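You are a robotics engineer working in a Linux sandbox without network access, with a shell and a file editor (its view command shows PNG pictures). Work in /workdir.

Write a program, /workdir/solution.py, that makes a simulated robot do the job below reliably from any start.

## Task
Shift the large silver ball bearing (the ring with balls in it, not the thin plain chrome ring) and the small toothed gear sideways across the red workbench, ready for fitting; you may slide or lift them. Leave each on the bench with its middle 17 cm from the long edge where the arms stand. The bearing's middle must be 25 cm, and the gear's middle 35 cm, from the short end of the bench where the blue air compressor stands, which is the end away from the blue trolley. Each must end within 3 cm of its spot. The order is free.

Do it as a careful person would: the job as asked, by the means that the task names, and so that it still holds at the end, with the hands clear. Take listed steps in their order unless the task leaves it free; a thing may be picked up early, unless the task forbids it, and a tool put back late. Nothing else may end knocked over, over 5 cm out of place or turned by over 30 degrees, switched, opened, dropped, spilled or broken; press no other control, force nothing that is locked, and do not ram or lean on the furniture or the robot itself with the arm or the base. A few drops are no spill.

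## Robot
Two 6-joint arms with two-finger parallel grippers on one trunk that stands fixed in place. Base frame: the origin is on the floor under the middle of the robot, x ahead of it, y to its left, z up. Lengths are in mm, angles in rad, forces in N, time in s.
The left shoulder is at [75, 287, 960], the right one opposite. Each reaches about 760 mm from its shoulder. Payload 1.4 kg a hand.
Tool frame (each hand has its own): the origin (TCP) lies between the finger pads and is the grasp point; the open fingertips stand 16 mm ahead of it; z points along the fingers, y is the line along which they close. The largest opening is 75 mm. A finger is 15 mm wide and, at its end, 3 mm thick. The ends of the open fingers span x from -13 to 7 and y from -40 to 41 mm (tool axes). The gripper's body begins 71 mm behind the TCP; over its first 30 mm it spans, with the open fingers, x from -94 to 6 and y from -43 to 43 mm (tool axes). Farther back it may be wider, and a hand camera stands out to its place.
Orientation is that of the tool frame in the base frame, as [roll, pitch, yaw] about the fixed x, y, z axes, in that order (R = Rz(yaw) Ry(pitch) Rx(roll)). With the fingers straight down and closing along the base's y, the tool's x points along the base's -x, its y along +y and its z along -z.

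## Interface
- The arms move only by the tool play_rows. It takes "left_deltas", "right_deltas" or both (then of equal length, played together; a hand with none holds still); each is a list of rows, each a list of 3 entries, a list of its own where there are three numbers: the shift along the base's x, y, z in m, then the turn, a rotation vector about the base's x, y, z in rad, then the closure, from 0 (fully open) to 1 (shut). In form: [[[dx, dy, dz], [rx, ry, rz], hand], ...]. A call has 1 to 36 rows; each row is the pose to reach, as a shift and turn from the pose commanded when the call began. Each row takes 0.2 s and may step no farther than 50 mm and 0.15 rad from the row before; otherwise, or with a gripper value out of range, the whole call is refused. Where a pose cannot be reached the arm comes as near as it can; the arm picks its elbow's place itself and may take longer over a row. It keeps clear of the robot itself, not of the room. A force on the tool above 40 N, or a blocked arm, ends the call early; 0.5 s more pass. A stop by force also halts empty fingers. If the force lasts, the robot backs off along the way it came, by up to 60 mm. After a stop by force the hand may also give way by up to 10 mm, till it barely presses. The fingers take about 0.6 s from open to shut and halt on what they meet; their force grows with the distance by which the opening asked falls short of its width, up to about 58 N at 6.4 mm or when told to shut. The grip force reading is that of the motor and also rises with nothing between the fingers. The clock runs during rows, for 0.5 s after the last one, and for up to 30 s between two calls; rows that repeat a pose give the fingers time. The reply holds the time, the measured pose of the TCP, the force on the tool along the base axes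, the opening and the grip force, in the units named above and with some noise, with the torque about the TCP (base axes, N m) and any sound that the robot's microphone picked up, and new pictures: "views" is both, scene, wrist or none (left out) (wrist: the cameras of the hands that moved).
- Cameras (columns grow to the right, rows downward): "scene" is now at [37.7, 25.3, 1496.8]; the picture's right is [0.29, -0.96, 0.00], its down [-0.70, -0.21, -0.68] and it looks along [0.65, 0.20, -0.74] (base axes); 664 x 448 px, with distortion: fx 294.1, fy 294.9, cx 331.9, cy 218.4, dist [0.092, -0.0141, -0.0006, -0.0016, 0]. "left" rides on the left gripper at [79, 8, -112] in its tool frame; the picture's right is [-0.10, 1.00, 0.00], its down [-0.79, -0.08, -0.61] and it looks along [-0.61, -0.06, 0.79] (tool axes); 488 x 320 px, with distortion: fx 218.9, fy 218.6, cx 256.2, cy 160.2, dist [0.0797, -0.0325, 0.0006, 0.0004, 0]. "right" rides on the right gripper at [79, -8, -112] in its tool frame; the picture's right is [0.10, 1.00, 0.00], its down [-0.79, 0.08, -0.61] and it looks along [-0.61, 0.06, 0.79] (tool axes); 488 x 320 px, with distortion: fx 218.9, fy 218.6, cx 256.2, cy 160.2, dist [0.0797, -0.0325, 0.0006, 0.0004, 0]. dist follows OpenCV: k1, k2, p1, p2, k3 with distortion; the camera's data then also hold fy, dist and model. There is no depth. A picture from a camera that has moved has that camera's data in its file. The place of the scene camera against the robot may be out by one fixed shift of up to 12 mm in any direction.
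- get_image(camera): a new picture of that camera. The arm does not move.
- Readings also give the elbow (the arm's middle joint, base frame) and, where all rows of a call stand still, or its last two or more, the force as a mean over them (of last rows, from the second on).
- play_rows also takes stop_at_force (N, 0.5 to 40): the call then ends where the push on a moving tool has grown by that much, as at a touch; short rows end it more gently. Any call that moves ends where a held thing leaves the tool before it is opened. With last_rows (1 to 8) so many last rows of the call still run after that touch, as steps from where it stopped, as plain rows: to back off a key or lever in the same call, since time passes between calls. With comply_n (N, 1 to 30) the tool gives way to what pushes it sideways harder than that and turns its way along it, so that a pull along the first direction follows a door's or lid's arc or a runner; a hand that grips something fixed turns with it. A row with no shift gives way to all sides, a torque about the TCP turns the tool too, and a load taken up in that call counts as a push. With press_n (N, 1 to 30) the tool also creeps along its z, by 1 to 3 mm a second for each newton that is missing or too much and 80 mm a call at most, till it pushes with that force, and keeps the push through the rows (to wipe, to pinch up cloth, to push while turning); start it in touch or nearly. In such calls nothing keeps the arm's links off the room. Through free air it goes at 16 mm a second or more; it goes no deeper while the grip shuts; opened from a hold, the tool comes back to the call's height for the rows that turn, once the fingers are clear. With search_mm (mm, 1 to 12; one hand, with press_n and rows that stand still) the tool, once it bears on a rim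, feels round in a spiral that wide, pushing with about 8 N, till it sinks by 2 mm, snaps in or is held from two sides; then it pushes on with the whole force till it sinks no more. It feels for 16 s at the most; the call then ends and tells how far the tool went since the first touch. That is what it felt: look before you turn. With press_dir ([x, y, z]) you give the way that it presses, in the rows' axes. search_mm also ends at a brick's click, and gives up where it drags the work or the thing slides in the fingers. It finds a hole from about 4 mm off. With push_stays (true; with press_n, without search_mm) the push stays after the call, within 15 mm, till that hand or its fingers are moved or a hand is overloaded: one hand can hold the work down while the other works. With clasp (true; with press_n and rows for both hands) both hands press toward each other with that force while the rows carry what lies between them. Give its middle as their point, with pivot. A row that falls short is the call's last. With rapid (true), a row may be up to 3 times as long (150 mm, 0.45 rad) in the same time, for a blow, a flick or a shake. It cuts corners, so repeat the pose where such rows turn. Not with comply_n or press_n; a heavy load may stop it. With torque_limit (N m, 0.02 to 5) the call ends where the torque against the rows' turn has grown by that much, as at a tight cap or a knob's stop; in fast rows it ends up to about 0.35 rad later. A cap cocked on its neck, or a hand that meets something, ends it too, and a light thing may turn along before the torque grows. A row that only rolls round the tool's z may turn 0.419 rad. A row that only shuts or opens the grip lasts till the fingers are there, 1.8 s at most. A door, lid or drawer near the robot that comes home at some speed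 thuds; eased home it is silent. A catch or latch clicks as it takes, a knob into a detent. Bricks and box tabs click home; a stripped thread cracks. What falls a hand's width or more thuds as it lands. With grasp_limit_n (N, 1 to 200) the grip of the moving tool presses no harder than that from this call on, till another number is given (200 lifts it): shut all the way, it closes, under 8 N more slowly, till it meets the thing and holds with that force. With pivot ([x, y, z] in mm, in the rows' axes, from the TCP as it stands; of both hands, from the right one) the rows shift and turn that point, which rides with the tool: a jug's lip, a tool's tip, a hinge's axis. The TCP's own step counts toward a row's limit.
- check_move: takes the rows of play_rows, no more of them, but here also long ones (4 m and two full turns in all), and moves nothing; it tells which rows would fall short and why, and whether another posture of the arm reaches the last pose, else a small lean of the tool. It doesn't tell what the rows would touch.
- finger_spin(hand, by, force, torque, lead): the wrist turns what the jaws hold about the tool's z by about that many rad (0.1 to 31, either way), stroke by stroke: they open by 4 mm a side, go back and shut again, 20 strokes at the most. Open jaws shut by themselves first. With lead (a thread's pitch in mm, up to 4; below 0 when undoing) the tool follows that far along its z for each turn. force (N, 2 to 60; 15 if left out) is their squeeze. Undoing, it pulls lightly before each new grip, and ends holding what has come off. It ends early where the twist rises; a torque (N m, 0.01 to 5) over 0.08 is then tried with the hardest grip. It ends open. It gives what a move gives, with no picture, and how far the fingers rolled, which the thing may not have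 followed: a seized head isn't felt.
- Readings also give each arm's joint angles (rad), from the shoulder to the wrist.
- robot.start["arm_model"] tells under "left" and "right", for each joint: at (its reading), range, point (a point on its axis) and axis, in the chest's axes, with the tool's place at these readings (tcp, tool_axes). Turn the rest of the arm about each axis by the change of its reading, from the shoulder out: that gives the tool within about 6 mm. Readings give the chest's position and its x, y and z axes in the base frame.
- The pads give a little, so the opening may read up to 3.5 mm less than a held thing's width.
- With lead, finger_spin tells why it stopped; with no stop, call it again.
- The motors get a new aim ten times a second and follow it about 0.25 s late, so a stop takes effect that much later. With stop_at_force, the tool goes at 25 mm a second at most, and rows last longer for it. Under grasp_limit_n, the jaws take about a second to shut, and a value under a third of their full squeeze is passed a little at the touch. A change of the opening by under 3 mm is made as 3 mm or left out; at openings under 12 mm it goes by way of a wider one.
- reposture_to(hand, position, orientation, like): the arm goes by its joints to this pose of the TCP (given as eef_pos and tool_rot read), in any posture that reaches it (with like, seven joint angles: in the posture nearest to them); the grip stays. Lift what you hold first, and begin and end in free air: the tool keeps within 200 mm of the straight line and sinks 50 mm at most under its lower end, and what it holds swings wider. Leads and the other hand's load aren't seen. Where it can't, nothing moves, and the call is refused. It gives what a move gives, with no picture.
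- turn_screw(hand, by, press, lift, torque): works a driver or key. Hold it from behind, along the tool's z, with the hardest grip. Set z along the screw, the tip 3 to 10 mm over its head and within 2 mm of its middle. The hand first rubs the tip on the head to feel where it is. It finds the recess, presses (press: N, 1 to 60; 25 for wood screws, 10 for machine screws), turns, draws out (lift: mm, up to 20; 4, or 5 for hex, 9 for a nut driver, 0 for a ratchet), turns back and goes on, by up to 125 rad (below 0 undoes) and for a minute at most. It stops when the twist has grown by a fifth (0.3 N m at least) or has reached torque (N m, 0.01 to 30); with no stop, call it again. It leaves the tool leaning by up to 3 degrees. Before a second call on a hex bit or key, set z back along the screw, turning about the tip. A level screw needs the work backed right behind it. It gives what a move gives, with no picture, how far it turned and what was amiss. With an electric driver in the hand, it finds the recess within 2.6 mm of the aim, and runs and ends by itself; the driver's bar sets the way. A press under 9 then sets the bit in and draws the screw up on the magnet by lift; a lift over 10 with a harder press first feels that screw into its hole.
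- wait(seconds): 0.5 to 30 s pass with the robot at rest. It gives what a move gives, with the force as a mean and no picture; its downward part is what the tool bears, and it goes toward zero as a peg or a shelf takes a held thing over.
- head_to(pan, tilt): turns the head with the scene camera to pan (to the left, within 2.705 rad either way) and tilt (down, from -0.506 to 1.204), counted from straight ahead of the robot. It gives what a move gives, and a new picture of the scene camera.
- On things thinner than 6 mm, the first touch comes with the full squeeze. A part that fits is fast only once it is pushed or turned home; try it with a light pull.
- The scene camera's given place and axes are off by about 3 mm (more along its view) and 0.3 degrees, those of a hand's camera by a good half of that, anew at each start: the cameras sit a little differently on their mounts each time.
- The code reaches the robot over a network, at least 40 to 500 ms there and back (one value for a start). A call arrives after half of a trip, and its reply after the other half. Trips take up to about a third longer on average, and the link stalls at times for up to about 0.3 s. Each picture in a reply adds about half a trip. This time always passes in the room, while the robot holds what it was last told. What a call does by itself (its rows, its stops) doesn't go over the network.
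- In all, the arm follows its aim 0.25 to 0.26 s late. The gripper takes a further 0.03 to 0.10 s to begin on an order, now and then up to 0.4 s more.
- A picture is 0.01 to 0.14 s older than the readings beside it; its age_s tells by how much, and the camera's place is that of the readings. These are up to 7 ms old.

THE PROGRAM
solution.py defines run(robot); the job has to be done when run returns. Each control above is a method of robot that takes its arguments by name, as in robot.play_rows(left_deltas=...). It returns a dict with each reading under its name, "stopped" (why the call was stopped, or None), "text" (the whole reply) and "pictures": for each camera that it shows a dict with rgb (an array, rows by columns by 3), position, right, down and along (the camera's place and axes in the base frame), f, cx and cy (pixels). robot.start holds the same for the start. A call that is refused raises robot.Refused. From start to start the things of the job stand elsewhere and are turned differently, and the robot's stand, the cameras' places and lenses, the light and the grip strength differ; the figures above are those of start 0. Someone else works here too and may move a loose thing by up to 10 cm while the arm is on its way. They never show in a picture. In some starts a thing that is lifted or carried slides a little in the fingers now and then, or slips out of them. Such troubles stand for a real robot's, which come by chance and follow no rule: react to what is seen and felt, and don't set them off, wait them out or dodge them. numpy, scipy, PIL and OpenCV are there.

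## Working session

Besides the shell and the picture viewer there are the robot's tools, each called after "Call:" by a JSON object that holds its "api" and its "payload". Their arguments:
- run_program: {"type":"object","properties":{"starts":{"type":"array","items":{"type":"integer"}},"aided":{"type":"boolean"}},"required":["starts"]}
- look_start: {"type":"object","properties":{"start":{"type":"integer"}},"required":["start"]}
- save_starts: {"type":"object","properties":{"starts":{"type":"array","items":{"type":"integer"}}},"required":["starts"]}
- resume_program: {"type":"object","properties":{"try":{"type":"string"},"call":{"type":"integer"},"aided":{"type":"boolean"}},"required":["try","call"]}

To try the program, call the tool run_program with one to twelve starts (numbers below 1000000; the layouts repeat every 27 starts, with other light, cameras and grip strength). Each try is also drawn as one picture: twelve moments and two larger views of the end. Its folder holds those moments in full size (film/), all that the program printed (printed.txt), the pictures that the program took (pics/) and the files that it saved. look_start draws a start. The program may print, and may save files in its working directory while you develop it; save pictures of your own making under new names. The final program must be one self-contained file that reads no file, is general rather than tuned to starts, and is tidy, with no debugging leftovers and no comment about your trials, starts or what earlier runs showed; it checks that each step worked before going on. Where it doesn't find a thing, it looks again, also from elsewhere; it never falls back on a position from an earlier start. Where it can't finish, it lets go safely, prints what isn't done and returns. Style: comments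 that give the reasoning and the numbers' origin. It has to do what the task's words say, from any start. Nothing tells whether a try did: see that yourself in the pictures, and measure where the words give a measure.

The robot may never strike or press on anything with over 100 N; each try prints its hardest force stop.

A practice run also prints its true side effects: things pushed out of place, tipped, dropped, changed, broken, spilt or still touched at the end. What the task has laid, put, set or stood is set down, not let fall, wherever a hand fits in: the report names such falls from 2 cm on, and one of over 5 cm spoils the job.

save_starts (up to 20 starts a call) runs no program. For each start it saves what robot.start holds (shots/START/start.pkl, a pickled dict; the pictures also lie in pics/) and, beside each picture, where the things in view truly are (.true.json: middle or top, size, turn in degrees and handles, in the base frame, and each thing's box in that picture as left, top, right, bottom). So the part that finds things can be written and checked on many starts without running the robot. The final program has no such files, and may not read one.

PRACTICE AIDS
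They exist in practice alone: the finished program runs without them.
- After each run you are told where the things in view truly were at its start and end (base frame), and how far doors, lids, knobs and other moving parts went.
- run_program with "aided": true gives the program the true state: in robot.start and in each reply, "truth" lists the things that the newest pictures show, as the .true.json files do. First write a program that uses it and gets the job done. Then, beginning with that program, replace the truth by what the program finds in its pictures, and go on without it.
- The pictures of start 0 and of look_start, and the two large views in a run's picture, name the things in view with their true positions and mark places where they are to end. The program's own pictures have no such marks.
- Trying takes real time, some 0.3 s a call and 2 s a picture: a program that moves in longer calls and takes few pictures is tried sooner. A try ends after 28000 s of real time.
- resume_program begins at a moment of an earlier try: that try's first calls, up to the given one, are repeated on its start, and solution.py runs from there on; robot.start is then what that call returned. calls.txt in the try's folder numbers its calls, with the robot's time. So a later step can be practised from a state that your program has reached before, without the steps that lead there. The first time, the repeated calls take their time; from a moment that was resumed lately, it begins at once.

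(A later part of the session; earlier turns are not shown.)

```bash
cd /workdir; cat > dev/common.py <<'E'
import numpy as np, cv2, pickle, glob
def project(pic,P):
    d=np.asarray(P,float)-pic['position']
    z=d@pic['along']; z=np.where(z>1,z,np.nan)
    x=d@pic['right']/z; y=d@pic['down']/z
    k1,k2,p1,p2,k3=pic['dist']; r2=x*x+y*y
    g=1+r2*(k1+r2*(k2+r2*k3))
    u=x*g+2*p1*x*y+p2*(r2+2*x*x); v=y*g+p1*(r2+2*y*y)+2*p2*x*y
    return pic['f']*u+pic['cx'],pic['fy']*v+pic['cy']
def top(pic,x0,x1,y0,y1,z,res):
    X,Y=np.meshgrid(np.arange(x1,x0,-res),np.arange(y1,y0,-res),indexing='ij')
    u,v=project(pic,np.dstack([X,Y,np.full_like(X,z,dtype=float)]))
    return cv2.remap(pic['rgb'],np.nan_to_num(u,nan=-9).astype('f4'),np.nan_to_num(v,nan=-9).astype('f4'),cv2.INTER_CUBIC)
def logs(pat='runs/00[45]_*'):
    for d in sorted(glob.glob('/workdir/'+pat)):
        try: yield d.split('/')[-1],pickle.load(open(d+'/log.pkl','rb'))
        except FileNotFoundError: pass
E
cat > dev/v1.py <<'E'
from common import *
rows=[]
for n,L in logs('runs/005*'):
    row=[]
    for name in ('large ball bearing','small gearbox gear'):
        for tag,o in L:
            T={t['name']:t for t in o['truth']}
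            if tag.startswith(name) and not tag.endswith(':10'): pic=o['pictures']['right']
            elif tag=='head' and abs(o['head pan, tilt'][0])<.1: pic=o['pictures']['scene']
            else: continue
            c=T[name]['centre']
            im=top(pic,c[0]-45,c[0]+45,c[1]-45,c[1]+45,864,0.5)
            cv2.circle(im,(90,90),2,(0,255,0),-1)
            row.append(im)
    rows.append(np.hstack(row))
cv2.imwrite('/workdir/m.png',np.vstack(rows)[...,::-1])
E
cd dev; python3 v1.py
```

```text
(no output)
```

View /workdir/m.png

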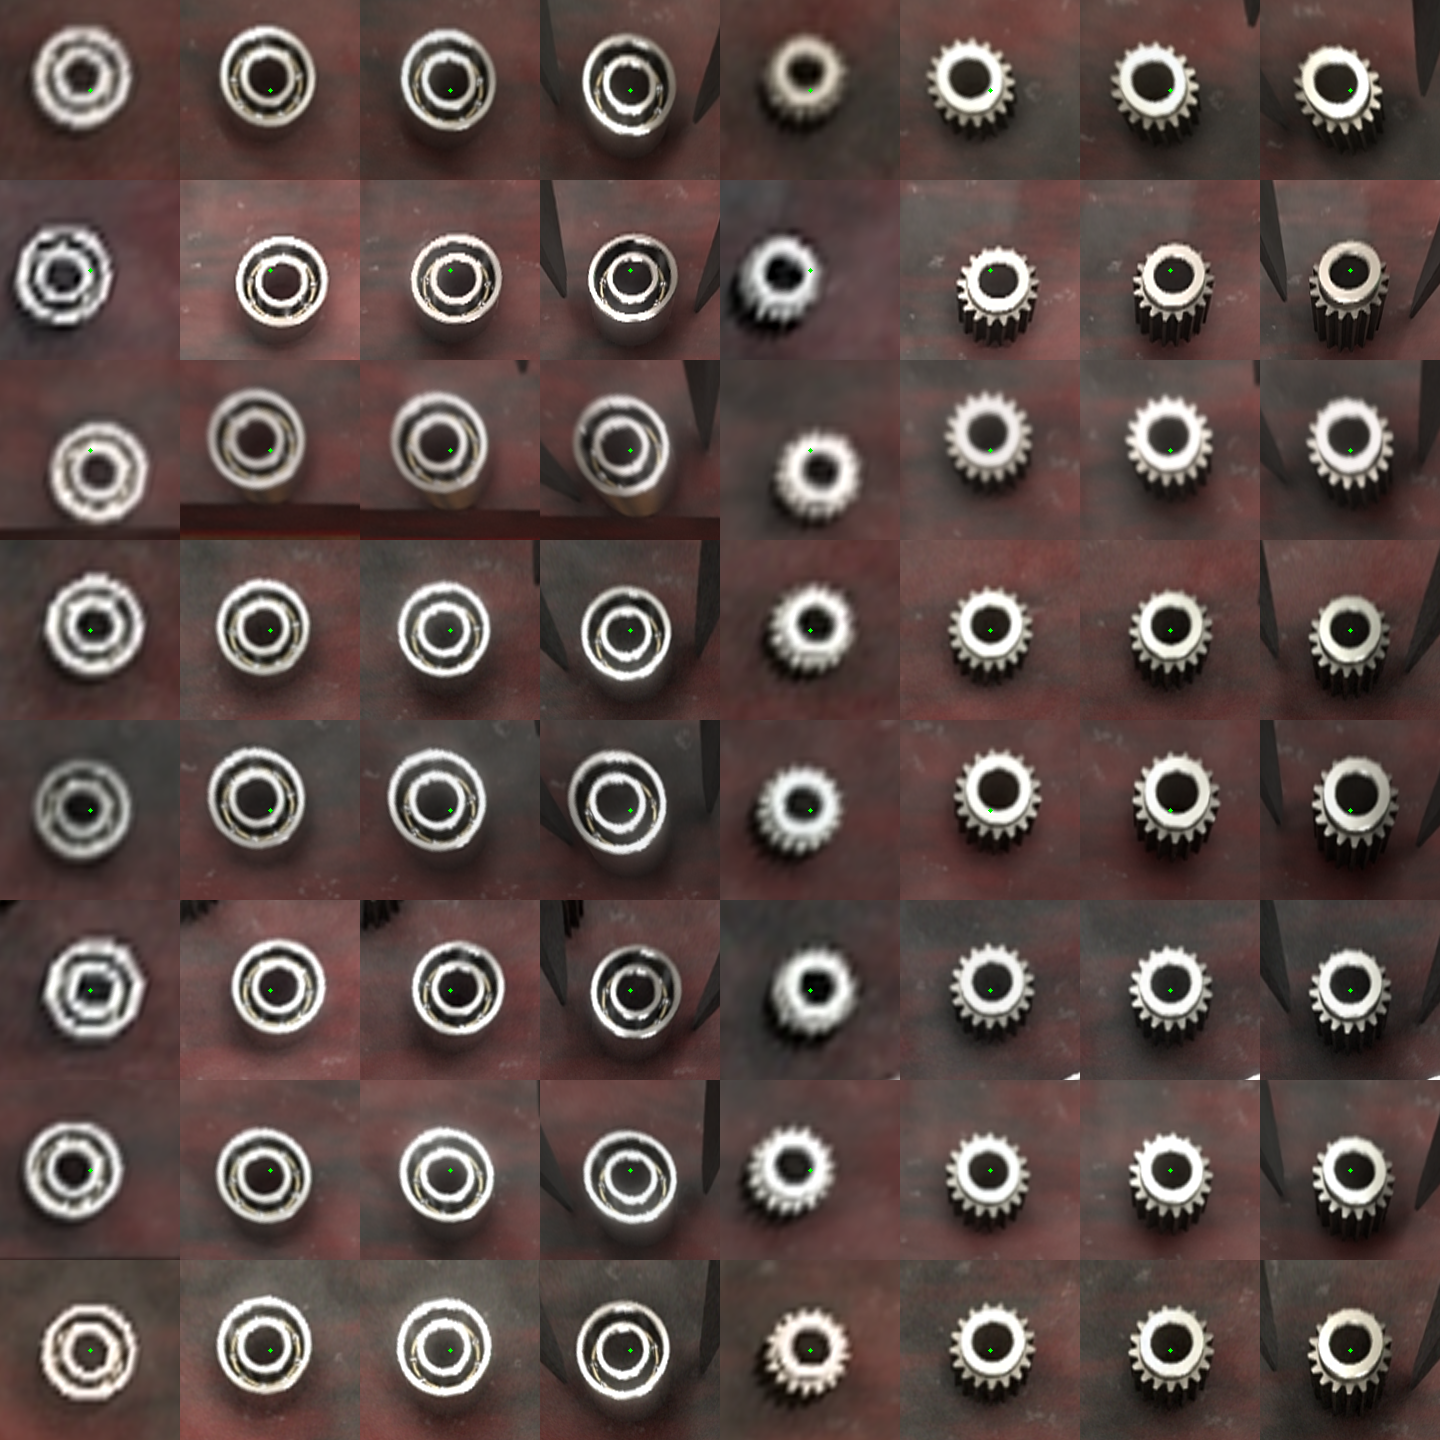

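```bash
cd /workdir/dev; cat > v2.py <<'E'
from common import *
rows=[]
for n,L in logs('runs/005*'):
    o=[o for tag,o in L if tag=='head'][2]
    T={t['name']:t for t in o['truth']}
    b=T['red workbench']['top']; cx,cy=b[0]-360,b[1]+770
    im=top(o['pictures']['scene'],cx-80,cx+320,cy-620,cy+120,850,2.)
    f=cv2.GaussianBlur(im.astype('f4'),(0,0),1.)+2
    hue=np.log(f[...,1]/f[...,2]); hue-=np.median(hue[100:150,120:300])
    red=np.log(f[...,0]/f[...,1])
    g=lambda a:np.dstack([np.clip(a,0,255).astype('u1')]*3)
    im=np.clip(im*2.,0,255).astype('u1')
    cv2.circle(im,(60,160),2,(0,255,0),-1)
    rows.append(np.hstack([im,g(100+250*hue)]))
cv2.imwrite('/workdir/m.png',np.vstack([np.hstack(rows[i:i+2]) for i in range(0,8,2)])[...,::-1])
E
python3 v2.py
```

```text
(no output)
```

View /workdir/m.png

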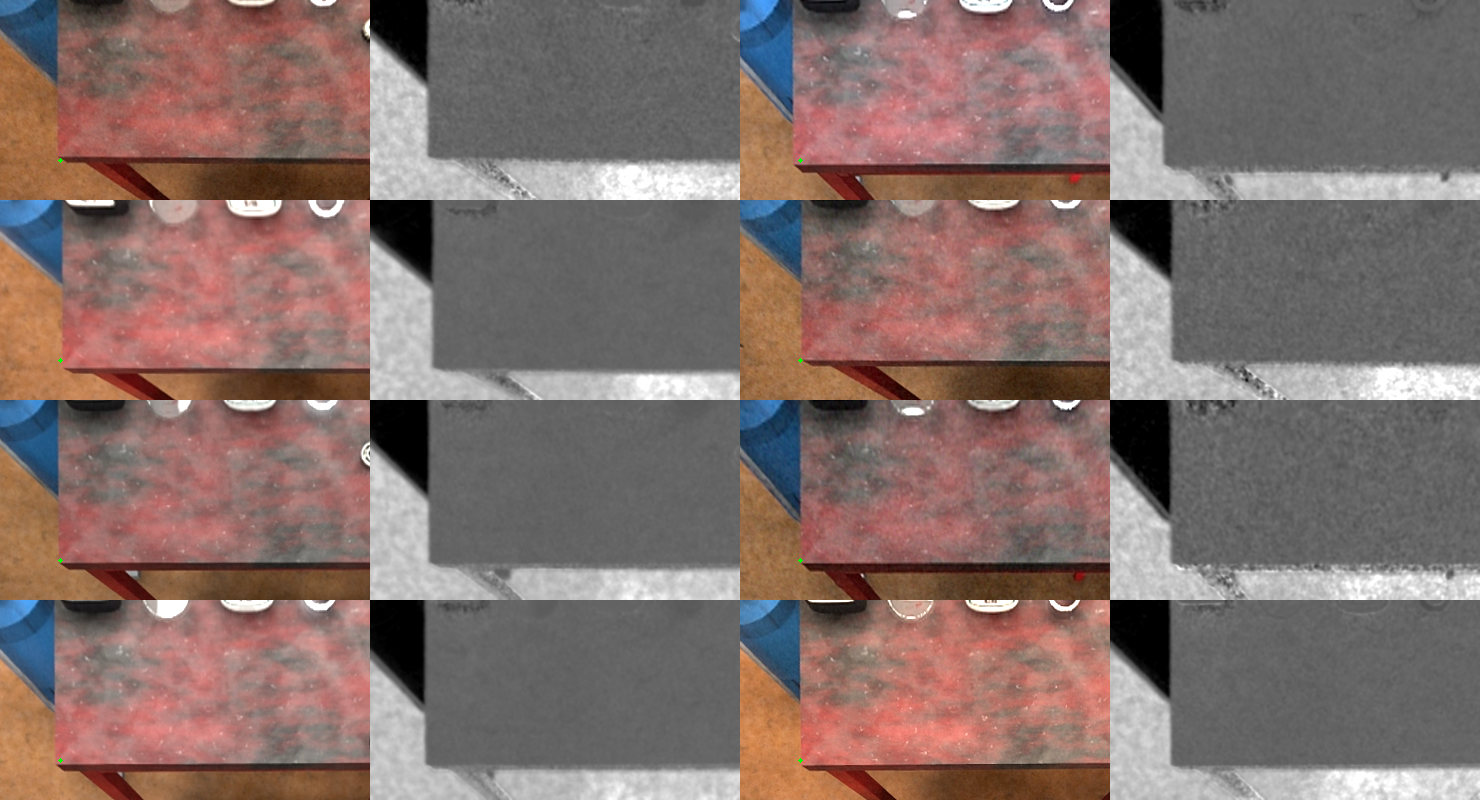

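```bash
cd /workdir/dev; cat > v3.py <<'E'
from common import *
from scipy.optimize import minimize
from scipy.special import erf
from scipy.ndimage import map_coordinates
import matplotlib; matplotlib.use('Agg'); import matplotlib.pyplot as plt
BANDS={'large ball bearing':[(10,13.8,1),(19.5,23.5,1)],'small gearbox gear':[(9,15.5,1),(15.5,20,.4)]}
def prof(k,r,s): return sum(w*.5*(erf((r-a)/s/1.414)-erf((r-b)/s/1.414)) for a,b,w in BANDS[k])
r=np.arange(0.5,30,.5); a=np.linspace(0,2*np.pi,64,endpoint=False)
def samp(pic,c):
    P=np.dstack([c[0]+np.outer(r,np.cos(a)),c[1]+np.outer(r,np.sin(a)),np.full((len(r),len(a)),c[2])])
    u,v=project(pic,P); return map_coordinates(pic['rgb'][...,1].astype('f4'),[v,u],order=1)
fig,ax=plt.subplots(2,2,figsize=(14,8))
for n,L in logs('runs/005*'):
    for i,name in enumerate(BANDS):
        for tag,o in L:
            if not tag==name+':100': continue
            T={t['name']:t for t in o['truth']}; pic=o['pictures']['right']; c=np.array(T[name]['centre'])+[0,0,7]
            t=np.repeat(prof(name,r,.8)[:,None],len(a),1).ravel()
            f=lambda p:-np.corrcoef(samp(pic,[p[0],p[1],864]).ravel(),t)[0,1]
            p=min(([c[0]+x,c[1]+y] for x in range(-12,13,2) for y in range(-12,13,2)),key=f)
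            p=minimize(f,p,method='Nelder-Mead',options=dict(initial_simplex=np.array(p)+[[0,0],[1,0],[0,1]])).x
            S=samp(pic,[*p,864]); ax[0,i].plot(r,S.mean(1)); 
            if n.endswith('t8'): ax[1,i].imshow(S,extent=[0,360,30,0],aspect='auto',cmap='gray')
for x in ax[0]: x.grid(); x.set_xticks(range(0,30,1))
plt.tight_layout();plt.savefig('/workdir/m.png',dpi=80)
E
python3 v3.py
```

```text
Traceback (most recent call last):
  File "/workdir/dev/v3.py", line 5, in <module>
    import matplotlib; matplotlib.use('Agg'); import matplotlib.pyplot as plt
    ^^^^^^^^^^^^^^^^^
ModuleNotFoundError: No module named 'matplotlib'
```

View /workdir/m.png

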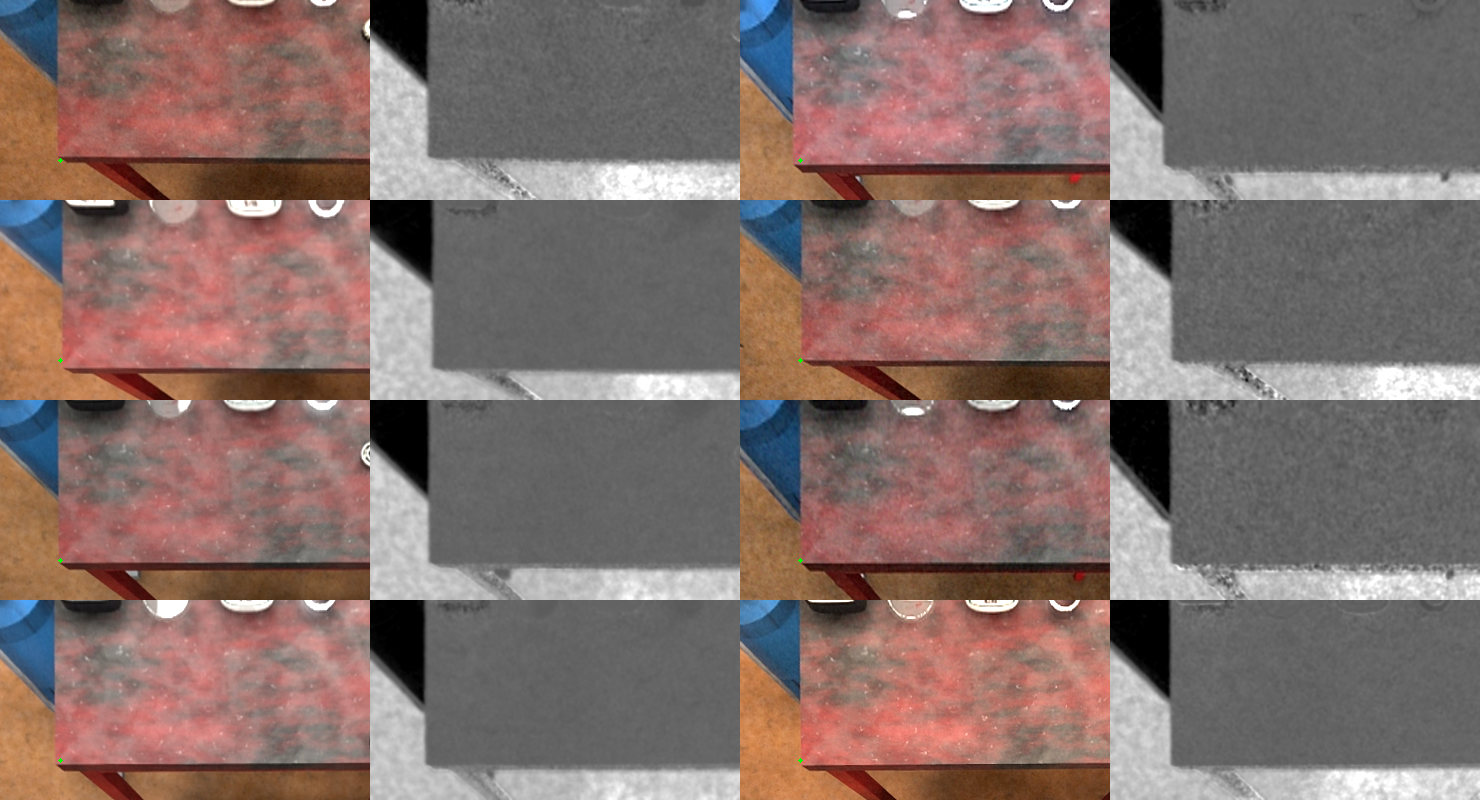

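```bash
cd /workdir/dev; python3 - <<'E'
s=open('v3.py').read()
s=s.replace("import matplotlib; matplotlib.use('Agg'); import matplotlib.pyplot as plt\n","").replace("fig,ax=plt.subplots(2,2,figsize=(14,8))","A=[[],[]]")
s=s[:s.index("            S=samp(pic,[*p,864])")]+"""            S=samp(pic,[*p,864]); A[i].append(S.mean(1)/S.mean(1).max())
for x in A: print(' '.join(f'{q}:{v:.2f}' for q,v in zip(r,np.mean(x,0)) if 6<q<27))
"""
open('v3.py','w').write(s)
E
python3 v3.py
```

```text
6.5:0.16 7.0:0.16 7.5:0.17 8.0:0.19 8.5:0.23 9.0:0.31 9.5:0.44 10.0:0.61 10.5:0.77 11.0:0.90 11.5:0.97 12.0:0.99 12.5:0.96 13.0:0.88 13.5:0.76 14.0:0.63 14.5:0.52 15.0:0.44 15.5:0.39 16.0:0.36 16.5:0.35 17.0:0.35 17.5:0.35 18.0:0.37 18.5:0.41 19.0:0.48 19.5:0.58 20.0:0.70 20.5:0.81 21.0:0.90 21.5:0.95 22.0:0.95 22.5:0.90 23.0:0.81 23.5:0.68 24.0:0.56 24.5:0.45 25.0:0.38 25.5:0.33 26.0:0.31 26.5:0.30
6.5:0.15 7.0:0.15 7.5:0.15 8.0:0.16 8.5:0.20 9.0:0.28 9.5:0.41 10.0:0.57 10.5:0.73 11.0:0.85 11.5:0.93 12.0:0.98 12.5:0.99 13.0:1.00 13.5:1.00 14.0:1.00 14.5:0.98 15.0:0.93 15.5:0.86 16.0:0.77 16.5:0.68 17.0:0.62 17.5:0.58 18.0:0.55 18.5:0.52 19.0:0.49 19.5:0.46 20.0:0.42 20.5:0.39 21.0:0.36 21.5:0.33 22.0:0.30 22.5:0.28 23.0:0.26 23.5:0.24 24.0:0.23 24.5:0.23 25.0:0.22 25.5:0.22 26.0:0.23 26.5:0.23
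```

```bash
cd /workdir/dev; cat > vis.py <<'E'
from collections import namedtuple

import cv2
import numpy as np
from scipy.ndimage import gaussian_filter1d, map_coordinates, maximum_filter
from scipy.optimize import least_squares
from scipy.spatial.transform import Rotation
from scipy.special import erf

UP = np.array([0.0, 0.0, 1.0])
BENCH_Z = 850.0
PART_HEIGHT = 14.0
FACES = {
    "bearing": ((10, 14, 1.0), (14, 19.7, 0.1), (19.7, 23.5, 1.0)),
    "gear": ((10, 16, 1.0), (16, 21, 0.3)),
    "collar": ((25, 31, 1.0),),
}
RADIUS = {kind: bands[-1][1] for kind, bands in FACES.items()}
Ring = namedtuple("Ring", "kind match top normal")


def project(pic, points):
    offset = points - pic["position"]
    depth = np.maximum(offset @ pic["along"], 1e-3)
    x = np.clip(offset @ pic["right"] / depth, -2, 2)
    y = np.clip(offset @ pic["down"] / depth, -2, 2)
    k1, k2, p1, p2, k3 = pic["dist"]
    r2 = x * x + y * y
    gain = 1 + r2 * (k1 + r2 * (k2 + r2 * k3))
    u = x * gain + 2 * p1 * x * y + p2 * (r2 + 2 * x * x)
    v = y * gain + p1 * (r2 + 2 * y * y) + 2 * p2 * x * y
    behind = r2 > 3.5
    return (np.where(behind, -9, pic["f"] * u + pic["cx"]), np.where(behind, -9, pic["fy"] * v + pic["cy"]))


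def top_view(pic, xy, z):
    u, v = project(pic, np.dstack([xy, np.full(xy.shape[:2], z)]))
    rows, cols = pic["rgb"].shape[:2]
    seen = (u >= 0) & (u <= cols - 1) & (v >= 0) & (v <= rows - 1)
    view = cv2.remap(pic["rgb"].astype(np.float32), u.astype(np.float32), v.astype(np.float32),
                     cv2.INTER_LINEAR, borderMode=cv2.BORDER_REPLICATE)
    return view, seen


def grid(origin, first, second, firsts, seconds):
    return origin + firsts[:, None, None] * first + seconds[None, :, None] * second


def face_pattern(kind, radii, blur):
    step = lambda edge: 0.5 * erf((radii - edge) / (blur * np.sqrt(2)))
    return sum(level * (step(inner) - step(outer)) for inner, outer, level in FACES[kind])


def blur_at(pic, point):
    return 0.3 + 0.6 * np.linalg.norm(point - pic["position"]) / pic["f"]


def fit_ring(pic, kind, guess, tilt=True):
    green = pic["rgb"][..., 1].astype(np.float32)
    radii, angles = np.meshgrid(np.arange(4, RADIUS[kind] + 5, 0.75), np.arange(48) * np.pi / 24)
    disc = np.column_stack([(radii * np.cos(angles)).ravel(), (radii * np.sin(angles)).ravel(), 0 * radii.ravel()])
    unit = lambda a: (a - a.mean()) / (np.linalg.norm(a - a.mean()) + 1e-6)
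    pattern = unit(face_pattern(kind, radii.ravel(), blur_at(pic, guess)))
    eye = pic["position"]

    def pose(p):
        top = eye + (guess + [p[0], p[1], 0] - eye) * (1 + p[2] / 100)
        return top, Rotation.from_rotvec([p[3] / 50, p[4] / 50, 0]).as_matrix()

    def misfit(p):
        top, turn = pose(p)
        u, v = project(pic, top + disc @ turn.T)
        return np.append(unit(map_coordinates(green, [v, u], order=1, mode="nearest")) - pattern, np.array([0.002,*[0.002 if tilt else 1]*2]) * p[2:])

    fit = least_squares(misfit, np.zeros(5), diff_step=None, max_nfev=25, ftol=1e-4)
    top, turn = pose(fit.x)
    return Ring(kind, 1 - fit.cost, top, turn[:, 2])
E
cat > v4.py <<'E'
from common import logs
from vis import *
import time
N={'large ball bearing':'bearing','small gearbox gear':'gear'}
for n,L in logs('runs/005*'):
    print(n)
    for tag,o in L:
        if ':' not in tag: continue
        name=tag.split(':')[0]; k=N[name]
        T={t['name']:t for t in o['truth']}; pic=o['pictures']['right']; c=np.array(T[name]['centre'])+[0,0,7]
        a=np.arange(-60,60.1,1)
        xy=grid(c[:2],np.array([1,0]),np.array([0,1]),a,a)
        v,_=top_view(pic,xy,864)
        h=int(RADIUS[k]+5); q=np.arange(-h,h+1)
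        m=cv2.matchTemplate(v[...,1].copy(),face_pattern(k,np.hypot(*np.meshgrid(q,q)),1.2).astype('f4'),cv2.TM_CCOEFF_NORMED)
        i,j=np.unravel_index(m.argmax(),m.shape)
        t=time.time()
        g=np.append(xy[i+h,j+h],864)
        r=fit_ring(pic,k,g); r0=fit_ring(pic,k,g,False)
        p=np.array(o['right_eef_pos']); R=Rotation.from_euler('xyz',o['right_tool_rot']).as_matrix()
        if tag.endswith(':10'): continue
        print(f' {k:8s}{tag.split(":")[1]:6s} ncc {m.max():.2f} fit {r.match:.2f} err',np.round(r.top-c,1),'n',np.round(np.degrees(r.normal[:2]),1),'| flat',np.round(r0.top-c,1), 'tcp above top %.1f %.1f'%((p-r.top)@r.normal,(p-r0.top)[2]) if 'touch' in tag else '')
E
python3 v4.py
```

```text
005_start1
 bearing 100    ncc 0.86 fit 0.89 err [6.7 1.1 0.4] n [-0.5 -0. ] | flat [5.9 1.2 1.2] 
 bearing 40     ncc 0.83 fit 0.87 err [4.7 0.9 0.3] n [-0.7 -0. ] | flat [4.7 0.9 0.3] 
 bearing touch  ncc 0.75 fit 0.78 err [3.  0.8 0. ] n [-0.4 -0.3] | flat [2.6 0.8 0.3] tcp above top 6.2 5.9
 gear    100    ncc 0.93 fit 0.94 err [5.7 9.9 0.4] n [-0.1 -0.1] | flat [5.5 9.9 0.6] 
 gear    40     ncc 0.90 fit 0.92 err [4.3 8.  0.5] n [-0.2 -0.1] | flat [3.8 7.8 0.9] 
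 gear    touch  ncc 0.88 fit 0.88 err [3.9 6.9 0.1] n [-0.  -0.1] | flat [3.6 6.9 0.2] tcp above top 7.0 6.8
005_start11
 bearing 100    ncc 0.81 fit 0.87 err [-4.9 -5.9 -0.2] n [1. 0.] | flat [-4.6 -5.9 -0.7] 
 bearing 40     ncc 0.80 fit 0.87 err [-3.4 -3.  -0.6] n [ 1.3 -0. ] | flat [-2.9 -3.1 -1.2] 
 bearing touch  ncc 0.65 fit 0.76 err [-2.6 -1.1 -0.4] n [1.4 0. ] | flat [-2.9 -1.1 -0.1] tcp above top 2.4 2.1
 gear    100    ncc 0.88 fit 0.91 err [-5. -4.  0.] n [ 0. -0.] | flat [-5. -4.  0.] 
 gear    40     ncc 0.85 fit 0.90 err [-2.1 -2.  -0. ] n [0.1 0.1] | flat [-2.  -1.9 -0. ] 
 gear    touch  ncc 0.82 fit 0.88 err [-0.   0.8 -0. ] n [0.3 0. ] | flat [ 0.   0.9 -0. ] tcp above top 1.8 1.8
005_start16
 bearing 100    ncc 0.89 fit 0.89 err [5.4 6.8 0.5] n [-0.5 -0.1] | flat [4.9 6.5 1.2] 
 bearing 40     ncc 0.82 fit 0.85 err [3.6 5.5 0.4] n [-0.6 -0.1] | flat [3.  5.3 1. ] 
 bearing touch  ncc 0.78 fit 0.82 err [2.  4.2 0. ] n [-1.  -0.2] | flat [1.2 3.8 0.7] tcp above top 4.7 4.0
 gear    100    ncc 0.93 fit 0.93 err [9. 1. 0.] n [-0.1 -0. ] | flat [8.9 1.  0.1] 
 gear    40     ncc 0.91 fit 0.92 err [6.8 0.9 0.3] n [-0.1  0. ] | flat [7. 1. 0.] 
 gear    touch  ncc 0.89 fit 0.90 err [6.6 0.8 0.3] n [-0.6 -0. ] | flat [6.5 0.9 0.3] tcp above top 4.7 4.6
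005_start2
 bearing 100    ncc 0.92 fit 0.93 err [ 2.   3.8 -0.2] n [0.  0.1] | flat [ 1.9  3.8 -0.2] 
 bearing 40     ncc 0.92 fit 0.93 err [ 0.9  3.2 -0.2] n [0.  0.1] | flat [ 0.9  3.2 -0.2] 
 bearing touch  ncc 0.87 fit 0.89 err [-0.8  2.1 -0.2] n [0.3 0.1] | flat [-0.2  2.2 -0.7] tcp above top 4.0 4.5
 gear    100    ncc 0.94 fit 0.96 err [3. 0. 0.] n [-0.  0.] | flat [3. 0. 0.] 
 gear    40     ncc 0.92 fit 0.95 err [ 2.7 -0.2  0.1] n [ 0.  -0.2] | flat [ 3.  -0.1 -0. ] 
 gear    touch  ncc 0.88 fit 0.91 err [0.9 0.1 0. ] n [0. 0.] | flat [ 1.  0. -0.] tcp above top 4.0 4.0
005_start23
 bearing 100    ncc 0.81 fit 0.85 err [5.6 6.6 1.3] n [-0.3 -0.1] | flat [5.5 6.6 1.4] 
 bearing 40     ncc 0.77 fit 0.85 err [4.1 6.6 0.9] n [-1.2 -0.1] | flat [3.3 6.3 1.6] 
 bearing touch  ncc 0.68 fit 0.82 err [3.  5.8 0.7] n [-1.4 -0.4] | flat [1.8 5.3 1.6] tcp above top 5.3 4.4
 gear    100    ncc 0.91 fit 0.93 err [ 9.8 -3.9  1. ] n [-0.3  0. ] | flat [ 9.6 -3.9  1.3] 
 gear    40     ncc 0.88 fit 0.89 err [ 8.8 -3.   0.2] n [-0.3 -0.1] | flat [ 8.9 -3.   0.1] 
 gear    touch  ncc 0.83 fit 0.85 err [ 7.2 -2.8  0.5] n [-0.8 -0. ] | flat [ 7.8 -3.   0.2] tcp above top 5.7 5.9
005_start3
 bearing 100    ncc 0.92 fit 0.93 err [ 2.2 -4.  -0. ] n [0.2 0.2] | flat [ 2.3 -4.1 -0.2] 
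 bearing 40     ncc 0.89 fit 0.92 err [ 1.5 -4.  -0.3] n [ 0.2 -0. ] | flat [ 1.4 -4.  -0.2] 
 bearing touch  ncc 0.79 fit 0.83 err [-0.6 -3.  -0.1] n [ 0.2 -0.2] | flat [-0.6 -3.  -0.1] tcp above top 4.5 4.5
 gear    100    ncc 0.93 fit 0.95 err [ 4.1 -1.   0.1] n [-0.   0.2] | flat [ 4.1 -1.   0.1] 
 gear    40     ncc 0.92 fit 0.93 err [4. 0. 0.] n [-0. -0.] | flat [4. 0. 0.] 
 gear    touch  ncc 0.90 fit 0.93 err [ 3.1  0.  -0. ] n [-0.  0.] | flat [ 3.  0. -0.] tcp above top 4.5 4.5
005_start6
 bearing 100    ncc 0.91 fit 0.92 err [-2.2  3.1 -0. ] n [ 0.1 -0.1] | flat [-2.2  3.1 -0.1] 
 bearing 40     ncc 0.91 fit 0.91 err [-2.   1.9 -0. ] n [ 0.1 -0.2] | flat [-2.  2.  0.] 
 bearing touch  ncc 0.90 fit 0.91 err [-3.1 -0.  -0. ] n [ 0.5 -0.4] | flat [-2.9  0.  -0.1] tcp above top 3.4 3.5
 gear    100    ncc 0.93 fit 0.95 err [-0.  1.  0.] n [ 0. -0.] | flat [ 0.  1. -0.] 
 gear    40     ncc 0.90 fit 0.92 err [-0.  -0.9  0. ] n [ 0.1 -0. ] | flat [ 0. -1. -0.] 
 gear    touch  ncc 0.89 fit 0.91 err [-0. -2.  0.] n [-0. -0.] | flat [-0. -2.  0.] tcp above top 3.5 3.5
005_start8
 bearing 100    ncc 0.90 fit 0.91 err [2.6 3.  0.3] n [-0.1  0. ] | flat [2.5 3.  0.4] 
 bearing 40     ncc 0.90 fit 0.92 err [1.6 3.1 0. ] n [-0.5  0. ] | flat [1.3 3.  0.4] 
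 bearing touch  ncc 0.89 fit 0.91 err [-0.1  3.8  0.1] n [-0.4  0. ] | flat [-0.1  3.9  0.1] tcp above top 4.8 4.8
 gear    100    ncc 0.92 fit 0.94 err [ 4.1 -1.   0. ] n [-0.2 -0.1] | flat [ 3.8 -1.   0.3] 
 gear    40     ncc 0.90 fit 0.92 err [ 3.3 -0.7  0.6] n [-0.1 -0. ] | flat [ 3.6 -0.8  0.3] 
 gear    touch  ncc 0.87 fit 0.90 err [2.9 0.  0.1] n [-0.4  0.1] | flat [3. 0. 0.] tcp above top 4.8 4.9
```

```bash
cd /workdir/dev; python3 - <<'E'
s=open('vis.py').read()
s=s.replace('pic["rgb"][..., 1].astype(np.float32)\n    radii','pic["rgb"][..., 1].astype(float)\n    radii')
s=s.replace('''fit = least_squares(misfit, np.zeros(5), diff_step=None, max_nfev=25, ftol=1e-4)''','''slopes = lambda p: np.column_stack([(misfit(p + d) - misfit(p - d)) / 0.5 for d in 0.25 * np.eye(5)])
    fit = least_squares(misfit, np.zeros(5), slopes, max_nfev=30, ftol=1e-5)''')
open('vis.py','w').write(s)
E
time python3 v4.py | grep -v " 40 "
```

```text
005_start1
 bearing 100    ncc 0.86 fit 0.92 err [4.1 1.3 3.3] n [-1.6 -2.7] | flat [2.6 1.5 5.1] 
 bearing touch  ncc 0.75 fit 0.86 err [2.3 0.3 0.3] n [-2.3 -3.2] | flat [-0.8  0.5  2.7] tcp above top 5.9 3.5
 gear    100    ncc 0.93 fit 0.96 err [0.7 8.3 6.6] n [ 0.1 -3.2] | flat [-0.3  7.9  7.8] 
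 gear    touch  ncc 0.88 fit 0.94 err [-0.7  5.4  3.4] n [-0.7 -3.4] | flat [-2.6  4.7  4.9] tcp above top 3.9 2.1
005_start11
 bearing 100    ncc 0.81 fit 0.91 err [-3.2 -5.9 -2.5] n [2.7 1.5] | flat [-0.6 -6.3 -5.8] 
 bearing touch  ncc 0.65 fit 0.84 err [ 0.7 -1.2 -3.1] n [1.8 1.3] | flat [ 3.5 -1.4 -5.2] tcp above top 5.1 7.2
 gear    100    ncc 0.88 fit 0.93 err [-4.8 -3.8 -0.1] n [3.3 1.1] | flat [ 0.8 -4.6 -5.4] 
 gear    touch  ncc 0.82 fit 0.91 err [ 1.4  0.5 -0.9] n [1.6 1.3] | flat [ 4.7  0.2 -2.7] tcp above top 2.8 4.5
005_start16
 bearing 100    ncc 0.89 fit 0.92 err [2.5 5.4 4.1] n [-1.  -0.6] | flat [1.4 4.9 5.5] 
 bearing touch  ncc 0.78 fit 0.85 err [1.4 4.1 0.5] n [-2.2 -0.7] | flat [-1.3  2.6  2.8] tcp above top 4.3 1.9
 gear    100    ncc 0.93 fit 0.96 err [2.4 0.1 7.4] n [-0.3 -0.6] | flat [2.1 0.1 7.9] 
 gear    touch  ncc 0.89 fit 0.93 err [ 0.7 -0.5  4.6] n [-0.6 -0.1] | flat [ 0.1 -0.7  5. ] tcp above top 0.3 -0.1
005_start2
 bearing 100    ncc 0.92 fit 0.93 err [ 2.9  4.  -1.5] n [-0.3  0.9] | flat [ 2.8  3.9 -1.4] 
 bearing touch  ncc 0.87 fit 0.93 err [ 2.9  3.1 -3.2] n [-0.8  0.5] | flat [ 2.1  2.9 -2.5] tcp above top 7.0 6.3
 gear    100    ncc 0.94 fit 0.96 err [ 1.4 -0.   1.9] n [1.4 0.7] | flat [ 3.  -0.2 -0. ] 
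 gear    touch  ncc 0.88 fit 0.92 err [ 2.2  0.2 -1. ] n [-0.3  0.2] | flat [ 1.7  0.2 -0.7] tcp above top 5.1 4.7
005_start23
 bearing 100    ncc 0.81 fit 0.91 err [1.7 5.4 5.5] n [-1.3 -1.1] | flat [-0.   4.8  7.6] 
 bearing touch  ncc 0.68 fit 0.92 err [-0.4  4.7  3.3] n [-1.9 -1.4] | flat [-3.1  3.8  5.3] tcp above top 2.8 0.7
 gear    100    ncc 0.91 fit 0.96 err [ 1.9 -3.   9.9] n [-0.4 -1.8] | flat [ 1.9 -3.   9.8] 
 gear    touch  ncc 0.83 fit 0.91 err [ 0.5 -2.2  5.2] n [-1.8 -1.1] | flat [-1.5 -1.9  6.6] tcp above top 0.9 -0.5
005_start3
 bearing 100    ncc 0.92 fit 0.94 err [ 3.2 -4.2 -1.2] n [0.4 0.9] | flat [ 3.5 -4.3 -1.5] 
 bearing touch  ncc 0.79 fit 0.85 err [ 2.5 -3.2 -2.4] n [-0.7 -0.1] | flat [ 1.7 -3.1 -1.8] tcp above top 6.8 6.2
 gear    100    ncc 0.93 fit 0.95 err [ 2.4 -0.8  2.4] n [0.3 1.5] | flat [ 2.8 -0.9  2. ] 
 gear    touch  ncc 0.90 fit 0.93 err [2.5 0.1 0.5] n [-0.1  0.3] | flat [2.4 0.1 0.5] tcp above top 4.0 4.0
005_start6
 bearing 100    ncc 0.91 fit 0.94 err [-2.6  3.1  0.2] n [ 1.3 -2.4] | flat [-1.8  3.4 -0.8] 
 bearing touch  ncc 0.90 fit 0.94 err [-1.5  0.1 -1.2] n [ 0.7 -2.6] | flat [-1.4  0.3 -1.4] tcp above top 4.6 4.8
 gear    100    ncc 0.93 fit 0.95 err [-3.   1.1  3.6] n [ 1.8 -3.1] | flat [-0.6  1.   0.8] 
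 gear    touch  ncc 0.89 fit 0.92 err [-1.5 -2.   1.1] n [ 0.5 -3. ] | flat [-0.4 -2.   0.3] tcp above top 2.2 3.2
005_start8
 bearing 100    ncc 0.90 fit 0.92 err [1.2 2.9 1.7] n [-0.6  1.4] | flat [0.8 2.8 2.3] 
 bearing touch  ncc 0.89 fit 0.92 err [-0.5  3.7  0.4] n [-1.  1.] | flat [-1.3  3.4  1.1] tcp above top 4.3 3.8
 gear    100    ncc 0.92 fit 0.95 err [-1.1 -0.6  6.4] n [1.1 1. ] | flat [ 0.  -0.7  5. ] 
 gear    touch  ncc 0.87 fit 0.92 err [0.3 0.3 2.2] n [-1.1  1.1] | flat [-1.6  0.4  3.5] tcp above top 2.7 1.4
real	0m2.957s
user	0m3.044s
sys	0m0.073s
```

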